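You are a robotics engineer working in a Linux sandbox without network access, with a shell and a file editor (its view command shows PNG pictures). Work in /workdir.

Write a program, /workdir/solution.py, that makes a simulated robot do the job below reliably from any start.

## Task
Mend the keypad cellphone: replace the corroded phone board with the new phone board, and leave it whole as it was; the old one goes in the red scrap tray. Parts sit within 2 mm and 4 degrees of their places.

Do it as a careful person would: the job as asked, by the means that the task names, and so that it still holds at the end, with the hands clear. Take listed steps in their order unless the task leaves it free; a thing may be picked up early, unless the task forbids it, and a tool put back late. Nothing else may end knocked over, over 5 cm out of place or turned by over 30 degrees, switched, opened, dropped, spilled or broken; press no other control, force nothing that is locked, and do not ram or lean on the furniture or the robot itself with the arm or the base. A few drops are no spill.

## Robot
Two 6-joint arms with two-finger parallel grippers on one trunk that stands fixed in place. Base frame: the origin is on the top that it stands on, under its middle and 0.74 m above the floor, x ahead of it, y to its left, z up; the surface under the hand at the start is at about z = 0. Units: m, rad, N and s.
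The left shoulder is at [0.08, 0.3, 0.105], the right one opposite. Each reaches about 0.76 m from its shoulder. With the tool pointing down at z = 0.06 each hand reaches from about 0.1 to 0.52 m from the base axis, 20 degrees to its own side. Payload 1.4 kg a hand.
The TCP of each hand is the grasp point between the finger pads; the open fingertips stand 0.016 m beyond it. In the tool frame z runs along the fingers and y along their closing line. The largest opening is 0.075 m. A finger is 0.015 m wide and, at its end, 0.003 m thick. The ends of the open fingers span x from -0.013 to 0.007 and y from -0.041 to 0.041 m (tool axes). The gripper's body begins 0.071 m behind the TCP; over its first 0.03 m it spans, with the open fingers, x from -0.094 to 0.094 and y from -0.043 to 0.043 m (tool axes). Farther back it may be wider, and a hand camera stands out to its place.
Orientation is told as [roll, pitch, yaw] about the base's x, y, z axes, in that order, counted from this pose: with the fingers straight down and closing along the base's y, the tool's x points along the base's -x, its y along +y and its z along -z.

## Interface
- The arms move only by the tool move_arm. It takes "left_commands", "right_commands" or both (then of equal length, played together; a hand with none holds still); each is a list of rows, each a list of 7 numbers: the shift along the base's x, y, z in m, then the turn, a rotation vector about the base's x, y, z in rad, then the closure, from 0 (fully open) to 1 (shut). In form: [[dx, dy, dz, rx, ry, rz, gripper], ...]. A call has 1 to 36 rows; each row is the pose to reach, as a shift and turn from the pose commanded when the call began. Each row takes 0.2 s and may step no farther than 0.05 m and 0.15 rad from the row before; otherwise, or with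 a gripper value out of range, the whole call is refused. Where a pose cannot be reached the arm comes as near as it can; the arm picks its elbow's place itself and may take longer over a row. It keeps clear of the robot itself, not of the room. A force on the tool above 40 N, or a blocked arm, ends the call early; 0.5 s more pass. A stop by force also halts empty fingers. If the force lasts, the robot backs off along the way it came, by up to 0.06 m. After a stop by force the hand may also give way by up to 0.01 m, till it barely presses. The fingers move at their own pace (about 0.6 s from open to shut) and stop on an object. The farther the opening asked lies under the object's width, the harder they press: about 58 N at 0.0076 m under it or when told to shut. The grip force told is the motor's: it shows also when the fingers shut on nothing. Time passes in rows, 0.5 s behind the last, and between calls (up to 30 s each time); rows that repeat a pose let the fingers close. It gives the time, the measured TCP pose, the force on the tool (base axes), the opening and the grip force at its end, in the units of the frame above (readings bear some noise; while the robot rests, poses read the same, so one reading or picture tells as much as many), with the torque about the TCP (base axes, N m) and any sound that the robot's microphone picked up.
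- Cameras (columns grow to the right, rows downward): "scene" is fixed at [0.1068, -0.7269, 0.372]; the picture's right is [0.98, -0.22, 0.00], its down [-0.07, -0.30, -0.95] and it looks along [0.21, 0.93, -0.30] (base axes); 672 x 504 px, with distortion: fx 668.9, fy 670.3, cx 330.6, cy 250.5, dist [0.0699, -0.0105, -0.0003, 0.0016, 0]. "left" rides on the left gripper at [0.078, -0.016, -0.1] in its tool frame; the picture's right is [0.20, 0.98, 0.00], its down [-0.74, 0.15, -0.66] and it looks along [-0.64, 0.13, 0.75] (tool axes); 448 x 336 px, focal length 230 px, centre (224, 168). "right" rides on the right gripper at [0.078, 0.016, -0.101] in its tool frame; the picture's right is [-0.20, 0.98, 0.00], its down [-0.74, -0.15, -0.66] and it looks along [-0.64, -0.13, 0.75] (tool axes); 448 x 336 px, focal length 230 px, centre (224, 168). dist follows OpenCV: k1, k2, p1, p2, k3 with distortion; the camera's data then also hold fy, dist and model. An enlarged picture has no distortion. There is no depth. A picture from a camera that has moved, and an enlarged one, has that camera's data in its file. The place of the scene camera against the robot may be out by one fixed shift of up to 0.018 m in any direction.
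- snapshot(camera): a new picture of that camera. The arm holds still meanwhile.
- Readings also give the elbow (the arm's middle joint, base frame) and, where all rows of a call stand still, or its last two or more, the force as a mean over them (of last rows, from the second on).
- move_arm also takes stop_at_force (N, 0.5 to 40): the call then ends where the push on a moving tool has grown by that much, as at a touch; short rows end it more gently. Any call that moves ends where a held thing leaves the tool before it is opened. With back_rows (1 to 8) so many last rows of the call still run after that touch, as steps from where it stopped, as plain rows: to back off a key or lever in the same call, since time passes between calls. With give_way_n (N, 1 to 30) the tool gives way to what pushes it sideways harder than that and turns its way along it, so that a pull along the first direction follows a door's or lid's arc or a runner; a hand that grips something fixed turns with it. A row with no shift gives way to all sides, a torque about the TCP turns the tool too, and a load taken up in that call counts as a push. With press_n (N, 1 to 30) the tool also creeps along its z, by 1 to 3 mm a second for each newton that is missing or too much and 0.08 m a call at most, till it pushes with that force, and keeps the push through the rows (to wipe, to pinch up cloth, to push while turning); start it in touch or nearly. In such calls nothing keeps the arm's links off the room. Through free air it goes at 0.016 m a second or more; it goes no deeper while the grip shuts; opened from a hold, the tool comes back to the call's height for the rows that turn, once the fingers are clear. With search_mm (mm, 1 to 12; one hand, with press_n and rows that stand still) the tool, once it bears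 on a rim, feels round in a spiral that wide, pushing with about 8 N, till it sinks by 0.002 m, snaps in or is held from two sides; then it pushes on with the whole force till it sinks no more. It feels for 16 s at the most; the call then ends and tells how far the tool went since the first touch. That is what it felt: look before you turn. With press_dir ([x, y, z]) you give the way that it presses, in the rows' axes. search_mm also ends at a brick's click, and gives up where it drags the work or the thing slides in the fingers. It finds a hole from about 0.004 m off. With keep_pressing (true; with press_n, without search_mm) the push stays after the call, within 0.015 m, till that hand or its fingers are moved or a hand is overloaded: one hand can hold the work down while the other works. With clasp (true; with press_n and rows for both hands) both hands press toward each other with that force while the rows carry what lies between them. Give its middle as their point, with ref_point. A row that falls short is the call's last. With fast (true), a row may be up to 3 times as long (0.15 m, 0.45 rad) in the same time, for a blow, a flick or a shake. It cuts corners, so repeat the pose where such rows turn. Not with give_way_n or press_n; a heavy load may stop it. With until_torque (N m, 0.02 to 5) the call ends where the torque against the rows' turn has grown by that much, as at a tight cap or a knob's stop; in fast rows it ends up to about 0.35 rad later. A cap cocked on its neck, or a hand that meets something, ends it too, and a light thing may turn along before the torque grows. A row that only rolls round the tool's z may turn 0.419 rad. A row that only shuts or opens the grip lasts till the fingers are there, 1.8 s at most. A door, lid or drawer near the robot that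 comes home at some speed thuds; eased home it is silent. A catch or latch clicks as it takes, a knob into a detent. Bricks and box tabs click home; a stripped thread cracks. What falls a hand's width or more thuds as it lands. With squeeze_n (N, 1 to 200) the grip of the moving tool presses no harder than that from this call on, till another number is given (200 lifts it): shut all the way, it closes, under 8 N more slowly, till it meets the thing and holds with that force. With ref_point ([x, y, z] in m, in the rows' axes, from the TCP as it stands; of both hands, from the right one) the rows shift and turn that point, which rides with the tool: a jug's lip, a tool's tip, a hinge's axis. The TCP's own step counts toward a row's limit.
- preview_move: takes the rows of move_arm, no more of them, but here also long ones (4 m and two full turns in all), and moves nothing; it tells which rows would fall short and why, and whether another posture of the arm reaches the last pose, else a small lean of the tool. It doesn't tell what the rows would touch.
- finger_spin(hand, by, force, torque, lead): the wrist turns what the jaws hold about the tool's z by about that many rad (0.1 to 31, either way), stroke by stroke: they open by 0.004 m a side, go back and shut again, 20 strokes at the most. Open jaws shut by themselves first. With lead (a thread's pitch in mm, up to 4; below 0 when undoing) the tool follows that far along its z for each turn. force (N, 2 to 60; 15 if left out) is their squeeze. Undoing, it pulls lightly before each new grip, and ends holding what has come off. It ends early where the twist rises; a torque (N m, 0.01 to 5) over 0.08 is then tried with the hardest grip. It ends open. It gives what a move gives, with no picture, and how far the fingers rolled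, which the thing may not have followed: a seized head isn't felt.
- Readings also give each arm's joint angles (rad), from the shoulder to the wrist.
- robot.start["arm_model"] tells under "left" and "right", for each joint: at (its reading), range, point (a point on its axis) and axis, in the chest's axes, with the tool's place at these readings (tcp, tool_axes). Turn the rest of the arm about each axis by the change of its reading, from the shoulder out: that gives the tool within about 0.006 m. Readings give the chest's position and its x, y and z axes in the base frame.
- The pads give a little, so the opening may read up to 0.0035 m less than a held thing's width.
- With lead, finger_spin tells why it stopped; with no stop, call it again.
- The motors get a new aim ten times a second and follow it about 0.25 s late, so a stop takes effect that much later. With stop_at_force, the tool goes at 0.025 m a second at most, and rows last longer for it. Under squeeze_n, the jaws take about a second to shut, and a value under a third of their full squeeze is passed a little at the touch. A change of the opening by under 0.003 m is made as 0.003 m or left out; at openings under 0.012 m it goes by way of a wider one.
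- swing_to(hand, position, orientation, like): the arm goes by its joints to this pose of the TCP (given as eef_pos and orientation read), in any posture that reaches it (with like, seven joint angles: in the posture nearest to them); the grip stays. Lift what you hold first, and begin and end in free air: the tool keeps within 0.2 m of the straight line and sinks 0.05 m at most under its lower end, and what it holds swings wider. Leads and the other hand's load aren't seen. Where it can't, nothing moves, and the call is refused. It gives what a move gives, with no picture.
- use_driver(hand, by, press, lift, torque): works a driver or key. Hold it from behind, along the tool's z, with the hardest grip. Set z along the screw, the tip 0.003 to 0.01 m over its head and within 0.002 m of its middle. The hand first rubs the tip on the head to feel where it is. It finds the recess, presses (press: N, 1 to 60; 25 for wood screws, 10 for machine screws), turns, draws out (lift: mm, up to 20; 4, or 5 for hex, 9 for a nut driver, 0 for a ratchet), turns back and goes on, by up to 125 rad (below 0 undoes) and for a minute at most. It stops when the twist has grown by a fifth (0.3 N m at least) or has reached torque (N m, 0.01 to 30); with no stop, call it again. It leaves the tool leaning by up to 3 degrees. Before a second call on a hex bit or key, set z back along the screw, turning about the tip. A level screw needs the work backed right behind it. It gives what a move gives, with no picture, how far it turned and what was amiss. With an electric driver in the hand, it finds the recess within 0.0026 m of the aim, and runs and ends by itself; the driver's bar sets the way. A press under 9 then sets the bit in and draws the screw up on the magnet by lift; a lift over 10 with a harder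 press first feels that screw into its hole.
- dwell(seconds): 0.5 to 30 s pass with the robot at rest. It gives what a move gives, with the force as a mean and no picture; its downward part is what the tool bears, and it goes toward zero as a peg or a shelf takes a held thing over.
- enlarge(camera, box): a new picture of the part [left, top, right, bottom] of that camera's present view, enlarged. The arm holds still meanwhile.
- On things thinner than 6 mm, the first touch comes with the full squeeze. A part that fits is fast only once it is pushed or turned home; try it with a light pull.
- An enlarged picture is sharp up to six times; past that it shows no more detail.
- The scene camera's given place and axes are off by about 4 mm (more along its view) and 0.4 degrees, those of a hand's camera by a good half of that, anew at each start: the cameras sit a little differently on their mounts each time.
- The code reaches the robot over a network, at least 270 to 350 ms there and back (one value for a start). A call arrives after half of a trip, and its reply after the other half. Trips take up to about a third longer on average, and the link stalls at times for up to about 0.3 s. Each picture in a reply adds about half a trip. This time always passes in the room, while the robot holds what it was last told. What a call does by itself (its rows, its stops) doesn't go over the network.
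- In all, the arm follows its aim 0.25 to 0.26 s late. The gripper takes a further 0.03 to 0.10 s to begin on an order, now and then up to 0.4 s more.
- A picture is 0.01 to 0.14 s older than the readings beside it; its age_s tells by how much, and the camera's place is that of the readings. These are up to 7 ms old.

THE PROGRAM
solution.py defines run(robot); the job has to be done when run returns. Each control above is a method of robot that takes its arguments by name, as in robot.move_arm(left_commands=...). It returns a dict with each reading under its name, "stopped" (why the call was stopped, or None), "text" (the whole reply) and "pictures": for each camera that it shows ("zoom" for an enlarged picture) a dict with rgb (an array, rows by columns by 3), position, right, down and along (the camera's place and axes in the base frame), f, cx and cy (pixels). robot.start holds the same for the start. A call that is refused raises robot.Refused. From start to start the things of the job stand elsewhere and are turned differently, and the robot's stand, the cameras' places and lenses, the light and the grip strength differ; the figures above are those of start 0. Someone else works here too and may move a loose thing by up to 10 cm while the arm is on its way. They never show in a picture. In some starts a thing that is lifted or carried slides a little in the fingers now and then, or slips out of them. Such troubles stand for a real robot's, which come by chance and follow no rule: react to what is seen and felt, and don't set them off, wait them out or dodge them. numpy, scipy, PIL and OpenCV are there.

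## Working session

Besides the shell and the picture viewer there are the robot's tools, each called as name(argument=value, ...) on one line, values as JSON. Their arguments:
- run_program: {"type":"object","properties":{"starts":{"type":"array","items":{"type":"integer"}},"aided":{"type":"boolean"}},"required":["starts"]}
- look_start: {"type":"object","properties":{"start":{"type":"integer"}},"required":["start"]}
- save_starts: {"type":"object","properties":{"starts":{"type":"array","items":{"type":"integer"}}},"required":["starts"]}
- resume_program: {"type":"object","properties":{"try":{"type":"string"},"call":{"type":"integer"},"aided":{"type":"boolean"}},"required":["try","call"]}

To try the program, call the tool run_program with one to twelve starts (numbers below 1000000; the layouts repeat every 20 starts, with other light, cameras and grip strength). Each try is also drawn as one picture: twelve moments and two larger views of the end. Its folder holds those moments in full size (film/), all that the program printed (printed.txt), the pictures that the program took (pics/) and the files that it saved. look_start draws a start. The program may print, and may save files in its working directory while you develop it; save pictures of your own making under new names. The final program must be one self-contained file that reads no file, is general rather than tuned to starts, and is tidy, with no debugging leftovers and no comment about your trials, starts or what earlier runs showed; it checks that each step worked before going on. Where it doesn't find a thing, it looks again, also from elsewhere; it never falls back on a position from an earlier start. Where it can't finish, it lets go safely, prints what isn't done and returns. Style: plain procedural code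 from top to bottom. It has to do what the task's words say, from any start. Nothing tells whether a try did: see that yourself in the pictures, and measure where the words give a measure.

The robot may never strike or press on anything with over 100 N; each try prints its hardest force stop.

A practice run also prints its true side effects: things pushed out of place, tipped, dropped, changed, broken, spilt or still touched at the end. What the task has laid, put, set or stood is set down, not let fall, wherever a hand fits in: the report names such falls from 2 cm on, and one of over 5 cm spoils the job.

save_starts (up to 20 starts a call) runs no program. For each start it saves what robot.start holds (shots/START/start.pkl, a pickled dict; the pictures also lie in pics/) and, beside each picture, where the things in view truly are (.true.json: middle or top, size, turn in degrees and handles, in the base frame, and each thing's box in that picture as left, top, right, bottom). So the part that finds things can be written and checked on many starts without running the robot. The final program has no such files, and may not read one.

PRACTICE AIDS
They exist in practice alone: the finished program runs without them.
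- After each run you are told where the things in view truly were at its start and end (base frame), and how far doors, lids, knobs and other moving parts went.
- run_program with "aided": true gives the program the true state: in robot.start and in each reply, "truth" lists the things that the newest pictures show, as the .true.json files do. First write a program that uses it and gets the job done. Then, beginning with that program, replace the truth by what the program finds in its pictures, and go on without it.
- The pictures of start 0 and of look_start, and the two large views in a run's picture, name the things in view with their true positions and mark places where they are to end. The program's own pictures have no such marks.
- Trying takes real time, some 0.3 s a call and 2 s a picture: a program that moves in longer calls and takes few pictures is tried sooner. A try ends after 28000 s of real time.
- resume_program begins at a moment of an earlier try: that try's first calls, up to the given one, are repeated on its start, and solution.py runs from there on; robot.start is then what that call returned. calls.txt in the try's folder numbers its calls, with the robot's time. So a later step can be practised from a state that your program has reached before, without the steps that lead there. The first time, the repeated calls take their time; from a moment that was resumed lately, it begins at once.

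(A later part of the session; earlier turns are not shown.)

```bash
cd /workdir && ls src dev && wc -l src/* && cat /tmp/p.py
```

```text
dev:
ba.py
ba1.pkl
ba2.pkl
ba2.py
ba3.pkl
ba3.py
ba4.pkl
ba4.py
build.sh
e1.py
e10.py
e11.py
e12.py
e13.py
e14.py
e15.py
e2.py
e3.py
e4.py
e5.py
e6.py
e7.py
e8.py
e9.py
exp.sh
finger.pkl
fit0.py
k1.py
k2.py
k3.py
k4.py
k5.py
k6.py
k7.py
kin0.py
lib0.py
lib1.py
models0.py
models1.py
models2.py
models3.py
mont.py
motion1.py
motion2.py
rl.py
show.py
side.pkl
src_017
src_019
sub.py
t1.py
t10.py
t11.py
t12.py
t13.py
t14.py
t15.py
t16.py
t17.py
t18.py
t19.py
t2.py
t3.py
t4.py
t5.py
t6.py
t7.py
t8.py
t9.py
tail.py
top.py
util.py
views.py
views1.pkl

src:
a_geometry.py
b_things.py
c_vision.py
d_motion.py
e_finding.py
f_handling.py
  135 src/a_geometry.py
   93 src/b_things.py
  171 src/c_vision.py
  212 src/d_motion.py
  183 src/e_finding.py
  344 src/f_handling.py
 1138 total
import sys; sys.path.insert(0,'/workdir/dev')
from sub import sub
sub('/workdir/src/a_geometry.py', ("import itertools\n", "import itertools\nimport re\n"))
sub('/workdir/src/b_things.py',
('''def make_part(thing, seat, rim, proud, hold, width, squeeze, **extra):
    """seat is the part's place in the phone (x, z), rim the height of the edge that it has to clear there and
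    proud how much too high it may seem when it sits. hold is where the tool grips it, either way round.
    """
    holds = [flat(hold[0] * MM, 0, hold[1] * MM, yaw) @ frame(DOWN) for yaw in (0, np.pi)]
    return dict(thing, seat=flat(seat[0] * MM, 0, seat[1] * MM), rim=rim * MM, proud=proud * MM, holds=holds,
                width=width * MM, squeeze=squeeze, **extra)
''','''def make_part(thing, seat, rim, proud, grips, width, squeeze):
    """seat is the part's place in the phone (x, z), rim the height of the edge that it has to clear there and
    proud how much too high it may seem when it sits.

    The tool can hold it at each of the grips (x, z), either way round, upright or leaning. The first hold is the
    one for work on the phone; the others serve to fetch the part from an awkward place.
    """
    holds = [flat(x * MM, 0, (z + 5 * lean) * MM, yaw) @ frame(DOWN @ turn([0, -lean, 0]))
             for lean in (0, 0.3, -0.3) for x, z in grips for yaw in (0, np.pi)]
    return dict(thing, seat=flat(seat[0] * MM, 0, seat[1] * MM), rim=rim * MM, proud=proud * MM, holds=holds,
                width=width * MM, squeeze=squeeze, misses=0)
'''),
("hold=(-34, 23), width=38","grips=[(-34, 23), (28, 19.5)], width=38"),
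("hold=(-4, 19.5), width=34","grips=[(-4, 19.5)], width=34"),
("hold=(-15, 19.5), width=54","grips=[(-15, 19.5), (30, 19.5)], width=54"))
sub('/workdir/src/c_vision.py', ("best.max() > 0.3:", "best.max() > 0.25:"))
sub('/workdir/src/d_motion.py',
('''FRICTION = np.array([0.006, 0.022, 0.016, 0.018, 0.017, 0.014])    # how far each joint trails its command
KICK = np.array([0.015, 0.034, 0.027, 0.033, 0.029, 0.019])        # the one-row pulse that just breaks it loose
JOINT_SETS''','''# For each joint, turning backwards and forwards: how far it trails its command, and the pulse that breaks it loose.
FRICTION = np.array([[7, 33, 18, 19, 18, 14], [7, 21, 14, 18, 18, 14]]) / 1000
KICK = np.array([[15, 46, 31, 30, 30, 22], [15, 32, 24, 30, 30, 22]]) / 1000
JERKINESS = np.array([1.5, 1, 4, 1, 1, 1])
JOINT_SETS'''),
("kicks=np.array([KICK, KICK])","kicks=KICK.copy()"),
('''    """Whether the tool can stand at the goal, clear of the trunk, with room to spare above it and in its roll."""
    goal = as_read(arm, raised(goal, spare))
    if np.hypot(*goal[:2, 3]) < 0.17 or not 0.09 < np.hypot(*(goal[:3, 3] - arm['points'][0])[:2]) < 0.55:
        return False
''','''    """Whether the joints can bring the tool to the goal, with room to spare round it and in its roll."""
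    goal = as_read(arm, raised(goal, spare))
    if min(np.hypot(*goal[:2, 3]) - 0.02, np.hypot(*(goal[:3, 3] - arm['points'][0])[:2])) < 0.08 + 2.4 * spare:
        return False
'''),
('''def take_reading(arm, reply):''','''def rows_for(arm, postures):
    return np.array([[*gap(forward(arm, joints)[0], arm['command']), arm['closure']] for joints in postures]).round(4)


def ends_short(reply, rows):
    """Whether the reply names the last of the rows as out of the arm's reach."""
    return bool(re.search(rf'(row|,) {len(rows)} \\(row', reply['text']))


def unhindered(arm, goal):
    """Whether the arm stays clear of the robot's own body at the goal, and a little nearer to the shoulder."""
    nearer = flat(*turn([0, 0, bearing(arm, goal)]) @ [-0.012, 0, -0.004]) @ goal
    above, there = (solve(arm, as_read(arm, pose)) for pose in (raised(goal, 0.07), nearer))
    rows = rows_for(arm, [*np.linspace(arm['aim'], above, 10), there])
    return not ends_short(arm['robot'].preview_move(**{arm['name'] + '_commands': rows.tolist()}), rows)


def take_reading(arm, reply):'''),
('''        piece, command = path[first:first + 16], arm['command']
        rows = np.array([[*gap(forward(arm, posture)[0], command), arm['closure']] for posture in piece]).round(4)
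''','''        piece, command = path[first:first + 16], arm['command']
        rows = rows_for(arm, piece)
'''),
('''        if reply['stopped']:
            restart(arm)
            raise Setback(f"the {arm['name']} arm was stopped ({reply['stopped']})")
''','''        if reply['stopped'] or ends_short(reply, rows):
            restart(arm)
            raise Setback(f"the {arm['name']} arm was stopped ({reply['stopped'] or 'out of reach'})")
'''),
('''def travel(arm, *goals, step=0.03):
    """Move along straight lines that bend round the shoulder, each joint led by its friction."""
    joints, postures = arm['joints'], []
    for goal in goals:
        start, end = joints, solve(arm, as_read(arm, goal))
        a, b = forward(arm, start)[0][:3, 3], forward(arm, end)[0][:3, 3]
        least = min(0.2, *(np.linalg.norm((point - arm['points'][0])[:2]) for point in (a, b)))
        count = int(max(np.linalg.norm(b - a) / step, np.abs(end - start).max() / (4 * step))) + 1
        for k in range(1, count + 1):
            rough, point = start + (end - start) * k / count, a + (b - a) * k / count
            out = (point - arm['points'][0]) * [1, 1, 0]
            point = point + out * max(0, least / np.linalg.norm(out) - 1)
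            posture = solve(arm, frame(forward(arm, rough)[0][:3, :3], point), rough)
            lead = FRICTION * np.clip((posture - joints) * count / 0.006, -1, 1)
            postures += [joints + 0.8 * lead] * (k == 1) + [posture + lead]
            joints = posture
    play(arm, postures + [joints + lead, joints + 0.3 * lead])
''','''def lead_for(change):
    """How far the command has to run ahead of joints that are to turn by this much."""
    return np.where(change > 0, FRICTION[1], FRICTION[0]) * np.clip(change / 0.006, -1, 1)


def travel(arm, goal, step=0.03):
    """Move along a straight line that bends round the shoulder, each joint led by its friction."""
    start, end = arm['joints'], solve(arm, as_read(arm, goal))
    a, b = forward(arm, start)[0][:3, 3], forward(arm, end)[0][:3, 3]
    least = min(0.22, *(np.linalg.norm((point - arm['points'][0])[:2]) for point in (a, b)))
    count = int(max(np.linalg.norm(b - a) / step, np.abs(end - start).max() / (4 * step))) + 1
    joints, postures = start, []
    for k in range(1, count + 1):
        rough, point = start + (end - start) * k / count, a + (b - a) * k / count
        out = (point - arm['points'][0]) * [1, 1, 0]
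        point = point + out * max(0, least / np.linalg.norm(out) - 1)
        posture = solve(arm, frame(forward(arm, rough)[0][:3, :3], point), rough)
        lead = lead_for((posture - joints) * count)
        postures += [joints + 0.8 * lead] * (k == 1) + [posture + lead]
        joints = posture
    play(arm, postures + [joints + lead, joints + 0.3 * lead])
'''),
("    weights = np.array([1, 1, 0.6, 0.025, 0.025, 0.05])\n    for _ in range(tries):","    weights = np.array([1, 1, 0.5, 0.02, 0.02, 0.05])\n    for _ in range(tries):"),
('''            return
        steps =''','''            return
        if np.linalg.norm(error) > 0.03:
            raise Setback(f"the {arm['name']} arm does not follow")
        steps ='''),
("scatter = (JOINT_SETS * (0.0008 + 0.2 * np.abs(steps)) ** 2)","scatter = (JOINT_SETS * JERKINESS * (0.0008 + 0.2 * np.abs(steps))) ** 2"),
("change = np.clip(0.8 * (0.85 * np.abs(step) - gone), -0.005, 0.005) + 0.0015 * (gone < 0.0007)","change = np.clip(0.6 * (0.85 * np.abs(step) - gone), -0.004, 0.004) + 0.0015 * (gone < 0.0007)"),
("arm['kicks'] = np.clip(arm['kicks'], 0.3 * KICK, KICK + 0.025)","arm['kicks'] = np.clip(arm['kicks'], 0.5 * KICK, 1.5 * KICK)"),
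('''    if tool_pose(arm)[2, 3] < z - 0.005:
        travel(arm, at_height(tool_pose(arm), z), step=0.012)
''','''    for extra in (0, 0.003, 0.006):
        if tool_pose(arm)[2, 3] < z - 0.004:
            travel(arm, at_height(tool_pose(arm), z + extra), step=0.012)
'''))
sub('/workdir/src/e_finding.py',
('''    camera, guesses = camera_of(picture), [] if expected is None else [expected]
    for peak in colour_peaks(picture, camera, thing):
        peak[:3, 3] += (camera[:3, 3] - peak[:3, 3]) * ground_under(job, thing, peak) / camera[2, 3]
        guesses += [peak, peak @ thing['turned']]
    fits = [measure(picture, model_of(job, thing), guess, ROUGH) for guess in guesses]
    return max((fit for fit in fits if convincing(picture, thing, fit)), key=lambda fit: fit['score'], default=None)
''','''    camera, likely, nearby = camera_of(picture), [], []
    if expected is not None:
        likely.append(expected)
        nearby = [expected @ flat(x, y) for x in (-0.025, 0, 0.025) for y in (-0.025, 0, 0.025) if x or y]
    for peak in colour_peaks(picture, camera, thing):
        peak[:3, 3] += (camera[:3, 3] - peak[:3, 3]) * ground_under(job, thing, peak) / camera[2, 3]
        likely += [peak, peak @ thing['turned']]
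    for guesses in (likely, nearby):
        fits = [measure(picture, model_of(job, thing), guess, ROUGH) for guess in guesses]
        fits = [fit for fit in fits if convincing(picture, thing, fit)]
        if fits:
            return max(fits, key=lambda fit: fit['score'])
    return None
'''))
sub('/workdir/src/f_handling.py',
("CARRY = 0.047 ","CARRY = 0.055 "),
('''    for height, step, tolerance in ((0.02, 0.012, 0.0012), (0.0, 0.005, 0.0007)):
        travel(arm, pose_of(job, part) @ raised(hold, height + 0.001), step=step)
        settle(arm, pose_of(job, part) @ raised(hold, height), tolerance, 6)
        look(job, arm, part, closely=True)
    settle(arm, pose_of(job, part) @ hold, 0.0007, 6)
    close_on(job, arm, part, hold)
    start, joints = tool_pose(arm), arm['joints']
    for height in np.arange(0.006, 0.11, 0.007):
        posture = solve(arm, as_read(arm, raised(start, height)))
        play(arm, [posture + FRICTION * np.clip((posture - joints) / 0.003, -1, 1)])
''','''    for height, step in ((0.02, 0.012), (0.002, 0.005)):
        travel(arm, pose_of(job, part) @ raised(hold, height), step=step)
        settle(arm, pose_of(job, part) @ raised(hold, height - 0.001), 0.0012, 6)
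        look(job, arm, part, closely=True)
    close_on(job, arm, part, hold, pose_of(job, part))
    start, joints = tool_pose(arm), arm['joints']
    for height in np.arange(0.006, 0.11, 0.007):
        posture = solve(arm, as_read(arm, raised(start, height)))
        play(arm, [posture + lead_for(posture - joints)])
'''),
('''def close_on(job, arm, part, hold):
    """Shut the fingers on the part that lies between them."""
    arm['closure'] = 1.0
    play(arm, [arm['aim']] * 7, squeeze_n=part['squeeze'])
    if abs(arm['opening'] - part['width'] + 0.001) > 0.003:
        raise Setback(f"the {part['name']} is not gripped well")
''','''def close_on(job, arm, part, hold, pose):
    """Centre the open fingers on the part at this pose, and shut them."""
    part['misses'] += 1
    settle(arm, pose @ hold, 0.0007, 12)
    if (np.abs(offset(tool_pose(arm) @ inverse(hold), pose)[:3]) > [0.005, 0.003, 0.0025]).any():
        raise Setback(f"the fingers do not get round the {part['name']}")
    arm['closure'] = 1.0
    play(arm, [arm['aim']] * 7, squeeze_n=part['squeeze'])
    if abs(arm['opening'] - part['width'] + 0.001) > 0.003:
        part.update(pose=pose, seated=False)
        raise Setback(f"the {part['name']} is not gripped well")
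'''),
("    part.update(seated=False, pose=None)\n\n\ndef let_go","    part.update(seated=False, pose=None, misses=0)\n\n\ndef let_go"),
('''def take(job, part, takers):''','''def choose_hold(job, part, takers):
    """An arm and a hold for a loose part: a taker if one can reach it, but not one that has missed it twice."""
    arms = sorted(job['arms'], key=lambda arm: arm is not takers[0][0])
    choices = takers + [(arm, hold) for arm in arms for hold in part['holds'] if not among(takers, arm, hold)]
    able = []
    for arm, hold in choices:
        if len(able) <= part['misses'] // 2 and reachable(arm, part['pose'] @ hold):
            call_up(job, arm)
            able += [(arm, hold)] * unhindered(arm, part['pose'] @ hold)
    if not able:
        raise lost(part, 'lies out of reach')
    return able[-1]


def among(takers, arm, hold):
    return any(arm is taker and hold is grip for taker, grip in takers)


def take(job, part, takers):'''),
('''            others = [(arm, hold) for arm in job['arms'] for hold in part['holds']]
            able = [(arm, hold) for arm, hold in takers + others if reachable(arm, part['pose'] @ hold)]
            if not able:
                raise lost(part, 'lies out of reach')
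            arm, hold = able[0]
''','''            arm, hold = choose_hold(job, part, takers)
'''),
("any(arm is taker and arm['hold'] is hold for taker, hold in takers):","among(takers, arm, arm['hold']):"),
("for hold in part['holds'] if tray_spot","for hold in part['holds'][:2] if tray_spot"),
('''    settle(arm, flattened(part['pose'], part['pose'][2, 3]) @ hold, 0.0007, 5)
    close_on(job, arm, part, hold)
''','''    close_on(job, arm, part, hold, flattened(part['pose'], part['pose'][2, 3]))
'''),
('''        lift(arm, CARRY + arm['hold'][2, 3] if arm['part'] else CLEAR)
''','''        lift(arm, CARRY + arm['hold'][2, 3] if arm['part'] else CLEAR)
        restart(arm)
'''))
sub('/workdir/dev/tail.py',
("    if _S.get('e'): _S['trace']","    _LOG.append(('play', _S['calls'], arm['name'], a, np.array(postures), arm['joints'], arm['force'], tool_pose(arm), bool(_S.get('e'))))\n    if _S.get('e'): _S['trace']"),
("'flipped' if hold is not part['holds'][0] else ''","'hold', [h is hold for h in part['holds']].index(True)"),
("            if n == 'move_arm' and","            if n == 'preview_move': _p('  preview', r['text'][:150])\n            if n == 'move_arm' and"))
```

```bash
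cd /workdir && cat dev/sub.py && sed -i "s#sub('/workdir/#sub('#" /tmp/p.py && python /tmp/p.py; grep -n "scatter" src/d_motion.py
```

```text
def sub(p, *pairs):
    p='/workdir/'+p; s=open(p).read()
    for a,b in pairs:
        assert s.count(a)==1,(p,a,s.count(a))
        s=s.replace(a,b)
    open(p,'w').write(s)
193:        scatter = (JOINT_SETS * JERKINESS * (0.0008 + 0.2 * np.abs(steps))) ** 2 @ (jacobian ** 2).sum(0)
194:        step = steps[np.argmin(left_over + scatter)]
```

```bash
cd /workdir && cat src/a_geometry.py src/b_things.py src/c_vision.py
```

```text
"""Replace the corroded board of a keypad cellphone that is clamped in a vise.

Cover and battery are laid aside, the old board is set into the scrap tray, and the new board,
the battery and the cover are put in. Things are found by their colour and measured by fitting
their edges in the pictures of the hand cameras.
Poses are 4 x 4 matrices in metres; the drawings of the things are in millimetres.
"""
import itertools
import re

import cv2
import numpy as np
from scipy.spatial import ConvexHull
from scipy.spatial.transform import Rotation

MM = 0.001
DOWN = np.diag([-1.0, 1.0, -1.0])


class Setback(Exception):
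    """A step did not work out."""


# ---------------------------------------------------------------- poses

def frame(rotation=np.eye(3), position=(0, 0, 0)):
    pose = np.eye(4)
    pose[:3, :3], pose[:3, 3] = rotation, position
    return pose


def turn(vector):
    return cv2.Rodrigues(np.array(vector, float))[0]


def flat(x, y, z=0.0, yaw=0.0):
    return frame(turn([0, 0, yaw]), (x, y, z))


def raised(pose, height):
    return flat(0, 0, height) @ pose


def at_height(pose, z):
    return raised(pose, z - pose[2, 3])


def yaw_of(pose):
    return np.arctan2(pose[1, 0], pose[0, 0])


def flattened(pose, z):
    return flat(pose[0, 3], pose[1, 3], z, yaw_of(pose))


def inverse(pose):
    return frame(pose[:3, :3].T, -pose[:3, :3].T @ pose[:3, 3])


def apply(pose, points):
    return np.asarray(points) @ pose[:3, :3].T + pose[:3, 3]


def twist(vector):
    return frame(turn(vector[3:]), vector[:3])


def gap(goal, pose):
    """Shift and rotation vector that lead from pose to goal."""
    return np.r_[goal[:3, 3] - pose[:3, 3], Rotation.from_matrix(goal[:3, :3] @ pose[:3, :3].T).as_rotvec()]


def offset(pose, place):
    """Shift and rotation vector of pose in the axes of place."""
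    return gap(inverse(place) @ pose, np.eye(4))


# ---------------------------------------------------------------- drawings of the things

def rectangle(x0, x1, y0, y1, radius=0):
    if not radius:
        return np.array([(x1, y0), (x1, y1), (x0, y1), (x0, y0)], float)
    centres = rectangle(x0 + radius, x1 - radius, y0 + radius, y1 - radius)
    angles = (np.arange(-1, 3)[:, None] + np.linspace(0, 1, 4)) * np.pi / 2
    return (centres[:, None] + radius * np.stack([np.cos(angles), np.sin(angles)], -1)).reshape(-1, 2)


def box(x, y, radius=0):
    return rectangle(-x, x, -y, y, radius)


def circle(x, y, radius):
    angles = np.arange(16) * np.pi / 8
    return np.c_[np.cos(angles), np.sin(angles)] * radius / np.cos(np.pi / 16) + (x, y)


def outline(polygon, z, shade=0, facing=0, step=2.0):
    """Points on a level edge, as rows of position, direction, shade and facing.

    shade is 1 where the inside is the brighter side and -1 where it is the darker one. With facing
    1 or -1 a point counts only when its outer side faces the camera or faces away from it.
    """
    rows = []
    for a, b in zip(polygon, np.roll(polygon, -1, 0)):
        length = np.linalg.norm(b - a)
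        count = max(1, int(length / step))
        for share in (np.arange(count) + 0.5) / count:
            rows.append([*(a + share * (b - a)) * MM, z * MM, *(b - a) / length, 0, shade, facing])
    return np.array(rows)


def silhouette(polygon, low, high, shade=0, step=2.0):
    return np.vstack([outline(polygon, high, shade, -1, step), outline(polygon, low, shade, 1, step)])


def prism(polygon, low, high):
    """The planes that bound an upright convex solid."""
    corners = np.array([(x, y, z) for x, y in polygon for z in (low, high)]) * MM
    return np.unique(ConvexHull(corners).equations.round(7), axis=0)


def walls(outer, inner, high):
    """The four walls between two rectangles."""
    return [prism(np.vstack([outer[[k - 1, k]], inner[[k - 1, k]]]), 0, high) for k in range(4)]


def drawing(edges, solids):
    return dict(edges=np.vstack(edges), solids=solids)


def moved(model, pose):
    edges = model['edges'].copy()
    edges[:, :3], edges[:, 3:6] = apply(pose, edges[:, :3]), edges[:, 3:6] @ pose[:3, :3].T
    return drawing([edges], [solid @ inverse(pose) for solid in model['solids']])


def draw_housing():
    """The vise's jaws and the phone's empty front half; x runs from the lens end to the socket end."""
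    jaws, shell = box(76, 14.85), box(62, 26.9, 8)
    jaw_edges = silhouette(jaws, 6.8, 17.9, -1, 1.2)
    corner_key = np.array([(45.35, 23.55), (58.15, 10.75), (58.15, 18.15), (52.75, 23.55)])
    return drawing([jaw_edges[np.abs(jaw_edges[:, 0]) > 0.063], silhouette(shell, 13.8, 20.7, -1),
                    outline(box(58.15, 23.55, 4.2), 22, -1), outline(corner_key, 22, 1, step=1.5),
                    outline(rectangle(-52, -11.9, -17.15, 17.15), 18, 1),
                    outline(rectangle(-6, 54.15, -19.15, 19.15, 3), 18, 1)],
                   [prism(jaws, 0, 17.9), prism(shell, 13.8, 17.5)])


def draw_cover():
    shell = box(62.15, 26.85, 8)
    slots = [outline(box(0.66, 5.5) + (3 * k - 41.25, -8.4), 13.3, -1, step=3.5) for k in range(5)]
    return drawing([silhouette(shell, 0, 13.3), outline(circle(-42, 9.05, 5.5), 13.75, 1),
                    outline(circle(-42, 9.05, 3.67), 13.75, -1), *slots], [prism(shell, 0, 13.3)])


def draw_battery():
    body = box(26.35, 17.05)
    stripe = outline(rectangle(-19.4, 26.35, -17.05, 17.05), 7.8, 1, step=1.0)
    return drawing([silhouette(body, 0, 7.8, step=1.2), stripe[stripe[:, 4] < -0.5]], [prism(body, 0, 7.8)])


def draw_board():
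    card = np.array([(52, -22.25), (57, -17.3), (57, 10.75), (45.5, 22.25),
                     (-52, 22.25), (-57, 17.3), (-57, -17.3), (-52, -22.25)])
    speaker = rectangle(-51, -20.9, -19, 19, 3)
    holder, bay = rectangle(-15.25, 43.4, -19.7, 19.7), rectangle(-13.2, 40.75, -17.3, 17.3)
    contacts = [outline(box(1.7, 1.34) + (-14.9, y), 8.55, 1, step=1.2) for y in (-5, 0, 5)]
    return drawing([silhouette(card, 0.6, 1.6), silhouette(speaker, 1.6, 12.45), silhouette(holder, 1.6, 8.2),
                    outline(bay, 8.2, 1, 1), outline(bay, 6.2, 1, -1), outline(circle(-42, 8.93, 3.96), 13.25, 1),
                    outline(circle(-42, 8.93, 2.45), 13.25, -1), *contacts],
                   [prism(card, 0, 1.6), prism(speaker, 0, 12.45), *walls(holder, bay, 8.1)])


def draw_tray():
    rim = box(85, 55, 6)
    return drawing([silhouette(rim, 0, 25, step=1.3)], [prism(rim, 0, 3), *walls(box(83, 53), box(82, 52), 24.5)])


def draw_fingers(opening):
    """The fingers' outlines as the hand camera sees them, and the corners of the gripper's pieces (tool axes)."""
    ridge = np.array([(5.8, 25.9, -54.9), (5.8, 7.8, -11.8), (5.7, 2.8, 16.1),
                      (4.7, 0.2, 15.9), (-8.9, -0.35, 11.7), (-61, 3.2, -47.3)])
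    waist = [(5.8, 7.8, -11.8), (-29, 7.8, -11.8), (-29, 1, -11.8), (5.8, 1, -11.8)]
    root = [(5.8, 28, -57), (5.8, 3, -70), (5.8, 28, -70), (-80, 4, -70), (-80, 28, -70)]
    rows, pieces = [], [np.array(list(itertools.product((-90, 8), (-60, 60), (-100, -66)))) * MM]
    for side in (-1, 1):
        shift, mirror = np.array([0, opening / MM / 2, 0]), np.array([1, side, 1])
        points = (ridge + shift) * mirror * MM
        for a, b, count in zip(points, points[1:], (14, 12, 3, 6, 16)):
            direction = side * (b - a) / np.linalg.norm(b - a)
            rows += [[*(a + k * (b - a)), *direction, -1, 0] for k in np.linspace(0.2, 0.8, count)]
        pieces += [(np.vstack([waist, rest]) + shift) * mirror * MM for rest in (ridge[2:5], root)]
    return drawing([rows], []), pieces


def make_thing(name, model, size, top, colour, pattern, pivot=0):
    """size is half the length, half the width and the height.

    The pattern paints, at the height top, where the thing shows its colour (1) and where it does not (-1).
    It looks the same when it is turned half round about the pivot.
    """
    return dict(name=name, model=model, size=np.array(size) * MM, top=top * MM, colour=colour, pattern=pattern,
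                turned=flat(2 * pivot * MM, 0, 0, np.pi), pose=None, last=None, seated=False)


def make_part(thing, seat, rim, proud, grips, width, squeeze):
    """seat is the part's place in the phone (x, z), rim the height of the edge that it has to clear there and
    proud how much too high it may seem when it sits.

    The tool can hold it at each of the grips (x, z), either way round, upright or leaning. The first hold is the
    one for work on the phone; the others serve to fetch the part from an awkward place.
    """
    holds = [flat(x * MM, 0, (z + 5 * lean) * MM, yaw) @ frame(DOWN @ turn([0, -lean, 0]))
             for lean in (0, 0.3, -0.3) for x, z in grips for yaw in (0, np.pi)]
    return dict(thing, seat=flat(seat[0] * MM, 0, seat[1] * MM), rim=rim * MM, proud=proud * MM, holds=holds,
                width=width * MM, squeeze=squeeze, misses=0)


def make_things():
    phone = make_thing('phone', draw_housing(), (112, 33, 35), 25, 'blue',
                       [(box(84, 35), -1), (box(76, 15), 1), (box(62, 27), 1)])
    tray = make_thing('scrap tray', draw_tray(), (85, 55, 25), 15, 'red', [(box(97, 67), -1), (box(85, 55), 1)])
    board = make_thing('board', draw_board(), (57, 22, 13), 6.5, 'dark',
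                       [(box(65, 30), -1), (box(57, 22), 1), (rectangle(-11, 39, -15, 15), -1)])
    battery = make_thing('battery', draw_battery(), (26, 17, 8), 4, 'red',
                         [(box(34, 25), -1), (rectangle(-26, -19, -17, 17), 1)], pivot=-22.5)
    cover = make_thing('cover', draw_cover(), (62, 27, 14), 7, 'blue', [(box(70, 35), -1), (box(62, 27), 1)])
    board = make_part(board, seat=(0, 18), rim=4.5, proud=2.5, grips=[(-34, 23), (28, 19.5)], width=38, squeeze=30)
    battery = make_part(battery, seat=(14, 24.1), rim=2.4, proud=1.3, grips=[(-4, 19.5)], width=34, squeeze=20)
    cover = make_part(cover, seat=(0, 21), rim=2.0, proud=3.0, grips=[(-15, 19.5), (30, 19.5)], width=54, squeeze=60)
    return dict(phone=phone, tray=tray, battery=dict(battery, seated=True), cover=dict(cover, seated=True),
                old=dict(board, name='corroded board', corroded=True, seated=True),
                new=dict(board, name='new board', corroded=False))
# ---------------------------------------------------------------- measuring things in a picture

def prepared(picture):
    """The picture with what the measurements need; clear marks the pixels that nothing known covers."""
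    smooth = cv2.GaussianBlur(picture['rgb'].astype(np.float32) + 25, (0, 0), 0.8)
    coarse = np.log(cv2.GaussianBlur(smooth, (0, 0), 1.3)).mean(2)
    slope = cv2.merge([cv2.Sobel(coarse, cv2.CV_32F, 1, 0) / 8, cv2.Sobel(coarse, cv2.CV_32F, 0, 1) / 8])
    return dict(picture, smooth=smooth, slope=slope, clear=np.pad(np.ones(np.subtract(coarse.shape, 8), np.uint8), 4))


def project(picture, points):
    return points[..., :2] / points[..., 2:] * picture['f'] + [picture['cx'] - 0.5, picture['cy'] - 0.5]


def sample(image, pixels, mode=cv2.INTER_LINEAR):
    pixels = pixels.astype(np.float32)
    return cv2.remap(image, pixels[..., 0], pixels[..., 1], mode, borderMode=cv2.BORDER_REPLICATE)


def hidden(points, eye, solids, margin):
    """Which of the points lie behind one of the convex solids, as seen from the eye."""
    behind = np.zeros(len(points), bool)
    for solid in solids:
        a = solid[:, :3] @ points.T + solid[:, 3:] - margin
        b = solid[:, :3] @ eye[:, None] + solid[:, 3:] - margin
        crossing = a / np.where(a == b, 1e-12, a - b)
        entry = np.where((a > 0) & (b <= 0), crossing, 0).max(0)
        leaving = np.where((a <= 0) & (b > 0), crossing, 1).min(0)
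        behind |= (entry < leaving) & ~((a > 0) & (b > 0)).any(0)
    return behind


def screened(picture, points):
    """The picture without what lies behind the convex body round the points (in camera axes)."""
    clear = picture['clear'].copy()
    border = cv2.convexHull(project(picture, points[points[:, 2] > 0.01]).round().astype(np.int32))
    cv2.fillConvexPoly(clear, border, 0)
    cv2.polylines(clear, [border], True, 0, round(0.02 * picture['f']))
    return dict(picture, clear=clear)


def in_view(picture, points):
    pixels = project(picture, points).round().astype(int)
    columns, rows = np.moveaxis(np.clip(pixels, 0, np.subtract(picture['clear'].shape[::-1], 1)), -1, 0)
    return (picture['clear'][rows, columns] > 0) & (points[..., 2] > 0.02)


def visible_edges(picture, model, pose):
    edges, eye = model['edges'], inverse(pose)[:3, 3]
    towards = np.cross(eye - edges[:, :3], edges[:, 3:6])[:, 2]
    edges = edges[edges[:, 7] * towards >= 0]
    edges = edges[~hidden(edges[:, :3], eye, model['solids'], -0.0003)]
    return edges[in_view(picture, apply(pose, edges[:, :3]))]


def edge_pixels(picture, edges, pose):
    """Where the edge points fall in the picture, and their normals there."""
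    pixels = project(picture, apply(pose, edges[:, :3]))
    along = project(picture, apply(pose, edges[:, :3] + 1e-4 * edges[:, 3:6])) - pixels
    return pixels, np.c_[along[:, 1], -along[:, 0]] / np.linalg.norm(along, axis=1, keepdims=True)


def edge_candidates(picture, pixels, normals, shades, reach):
    """Distances and strengths of the picture's edges along each normal."""
    steps = np.arange(-reach - 1.5, reach + 1.6, 0.5)
    line = pixels[:, None] + steps[:, None] * normals[:, None]
    aside = 1.2 * normals[:, None, ::-1] * [1, -1]
    profile = sum(sample(picture['smooth'], line + k * aside, cv2.INTER_CUBIC) for k in (-1, 0, 1))
    change = profile[:, 2:] - profile[:, :-2]
    size = np.linalg.norm(change, axis=2)
    contrast = np.linalg.norm(change / profile[:, 1:-1], axis=2)[:, 1:-1] / np.sqrt(3)
    before, middle, after = size[:, :-2], size[:, 1:-1], size[:, 2:]
    peak = (middle >= before) & (middle > after) & (contrast > 0.025)
    peak &= shades[:, None] * change[:, 1:-1].sum(2) >= 0
    place = steps[2:-2] + 0.25 * (before - after) / np.minimum(before - 2 * middle + after, -1e-9)
    return np.where(peak, place, 0), np.where(peak, np.minimum(contrast / 0.15, 1), 0)


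def refine(picture, model, pose, expected, spread):
    """Pull the model's edges onto the picture's. Poses are in camera axes, spread is that of expected."""
    stiffness = np.diag(np.array(spread) ** -2.0)
    for reach in (6, 3, 2):
        edges = visible_edges(picture, model, pose)
        if len(edges) < 25:
            return dict(pose=pose, share=0.0, count=0, score=-np.inf)
        pixels, normals = edge_pixels(picture, edges, pose)
        places, strengths = edge_candidates(picture, pixels, normals, edges[:, 6], reach)
        for k in range(5):
            width = max(0.6 * reach * 0.7 ** k, 0.6)
            points = apply(pose, edges[:, :3])
            misses = places - ((project(picture, points) - pixels) * normals).sum(1, keepdims=True)
            weights = strengths * np.exp(-0.5 * (misses / width) ** 2)
            miss, weight = misses[np.arange(len(edges)), weights.argmax(1)], weights.max(1)
            pull = np.c_[normals, -(normals * points[:, :2]).sum(1) / points[:, 2]] * picture['f'] / points[:, 2:]
            pull = pull @ pose[:3, :3]
            jacobian = np.c_[pull, np.cross(edges[:, :3], pull)]
            weighted = jacobian.T * weight / (2 * width) ** 2
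            away = offset(pose, expected)
            pose = pose @ twist(np.linalg.solve(weighted @ jacobian + stiffness, weighted @ miss - stiffness @ away))
    hits = (np.abs(miss) < 1) & (weight > 0.05)
    score = np.sqrt(weight).sum() - 0.3 * len(edges) - 2 * away @ stiffness @ away
    return dict(pose=pose, share=hits.mean(), count=hits.sum(), score=score)


def slide(picture, edges, pose, radius):
    """The pose shifted across the picture to where its edges agree best with it, and how well they do."""
    pixels, normals = edge_pixels(picture, edges, pose)
    line = np.arange(-(radius // 2), radius // 2 + 1) * 2
    shifts = np.stack(np.meshgrid(line, line), -1).reshape(-1, 2)
    slope = (sample(picture['slope'], pixels + shifts[:, None], cv2.INTER_NEAREST) * normals).sum(2)
    scores = np.clip(np.where(edges[:, 6] == 0, np.abs(slope), slope * edges[:, 6]), 0, 0.06).mean(1)
    right, down = shifts[scores.argmax()] / picture['f']
    return scores.max(), frame(turn([-down, right, 0])) @ pose


def match(picture, model, expected, spread):
    """The best fit of the model near the expected pose (in camera axes), from many trial poses."""
    chance = np.random.RandomState(0)
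    best = refine(picture, model, expected, expected, spread)
    for scale in (1.0, 0.4, 0.2):
        edges = visible_edges(picture, model, best['pose'])
        if len(edges) < 25:
            break
        edges = edges[::len(edges) // 200 + 1]
        radius = np.clip(2 * scale * max(spread[:2]) * picture['f'] / expected[2, 3], 4, 30)
        wobble = scale * np.array(spread) * [0, 0, 1, 1, 1, 1]
        trials = [slide(picture, edges, best['pose'] @ twist(wobble * chance.randn(6)), radius) for _ in range(30)]
        trials.sort(key=lambda trial: -trial[0])
        fits = [refine(picture, model, pose, expected, spread) for _, pose in trials[:3]]
        best = max([best] + fits, key=lambda fit: fit['score'])
    return best


def colours(picture):
    """Masks of the picture's colours, judged against the grey of the table."""
    red, green, blue = np.moveaxis(np.log(picture['smooth']), -1, 0)
    shades = np.stack([red - green, blue - green, (red + green + blue) / 3])
    grey = (np.abs(shades[:2]).max(0) < 0.3) & (shades[2] >= np.percentile(shades[2], 45))
    table = np.median(shades[:, grey], axis=1) if grey.any() else np.array([0, 0, 5.0])
    redness, blueness, light = shades - table[:, None, None]
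    masks = dict(red=redness > 0.35, blue=(blueness - redness > 0.15) & (blueness > 0.07))
    masks['dark'] = ((light < -0.35) | (redness + blueness < -0.2)) & ~masks['red'] & ~masks['blue']
    masks['tinted'] = np.hypot(redness, blueness) > 0.08
    masks['bare'] = ~masks['tinted'] & (np.abs(light) < 0.45) & (np.linalg.norm(picture['slope'], axis=2) < 0.015)
    return masks


def colour_peaks(picture, camera, thing):
    """The poses on the table where the thing's pattern of colour fits best."""
    cell = 2.5
    line = np.arange(-130, 131) * cell * MM
    ground = np.stack([*np.meshgrid(line + camera[0, 3], line + camera[1, 3]), np.full((261, 261), thing['top'])], -1)
    points = apply(inverse(camera), ground)
    mask = colours(picture)[thing['colour']].astype(np.float32)
    evidence = np.where(in_view(picture, points), sample(mask, project(picture, points)), np.float32(0.35))
    yaws, scores = np.radians(np.arange(0, 360, 10)), []
    for yaw in yaws:
        pattern = np.zeros((95, 95), np.float32)
        for polygon, value in thing['pattern']:
            corners = polygon @ turn([0, 0, yaw])[:2, :2].T / cell + 47
            cv2.fillConvexPoly(pattern, (16 * corners).round().astype(np.int32), value, shift=4)
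        pattern = (pattern > 0) / (pattern > 0).sum() - (pattern < 0) / (pattern < 0).sum()
        scores.append(cv2.filter2D(evidence, -1, pattern))
    best, turns, peaks = np.max(scores, 0), np.argmax(scores, 0), []
    while len(peaks) < 3 and best.max() > 0.25:
        row, column = np.unravel_index(best.argmax(), best.shape)
        peaks.append(flat(*ground[row, column, :2], 0, yaws[turns[row, column]]))
        cv2.circle(best, (int(column), int(row)), 20, 0, -1)
    return peaks
```

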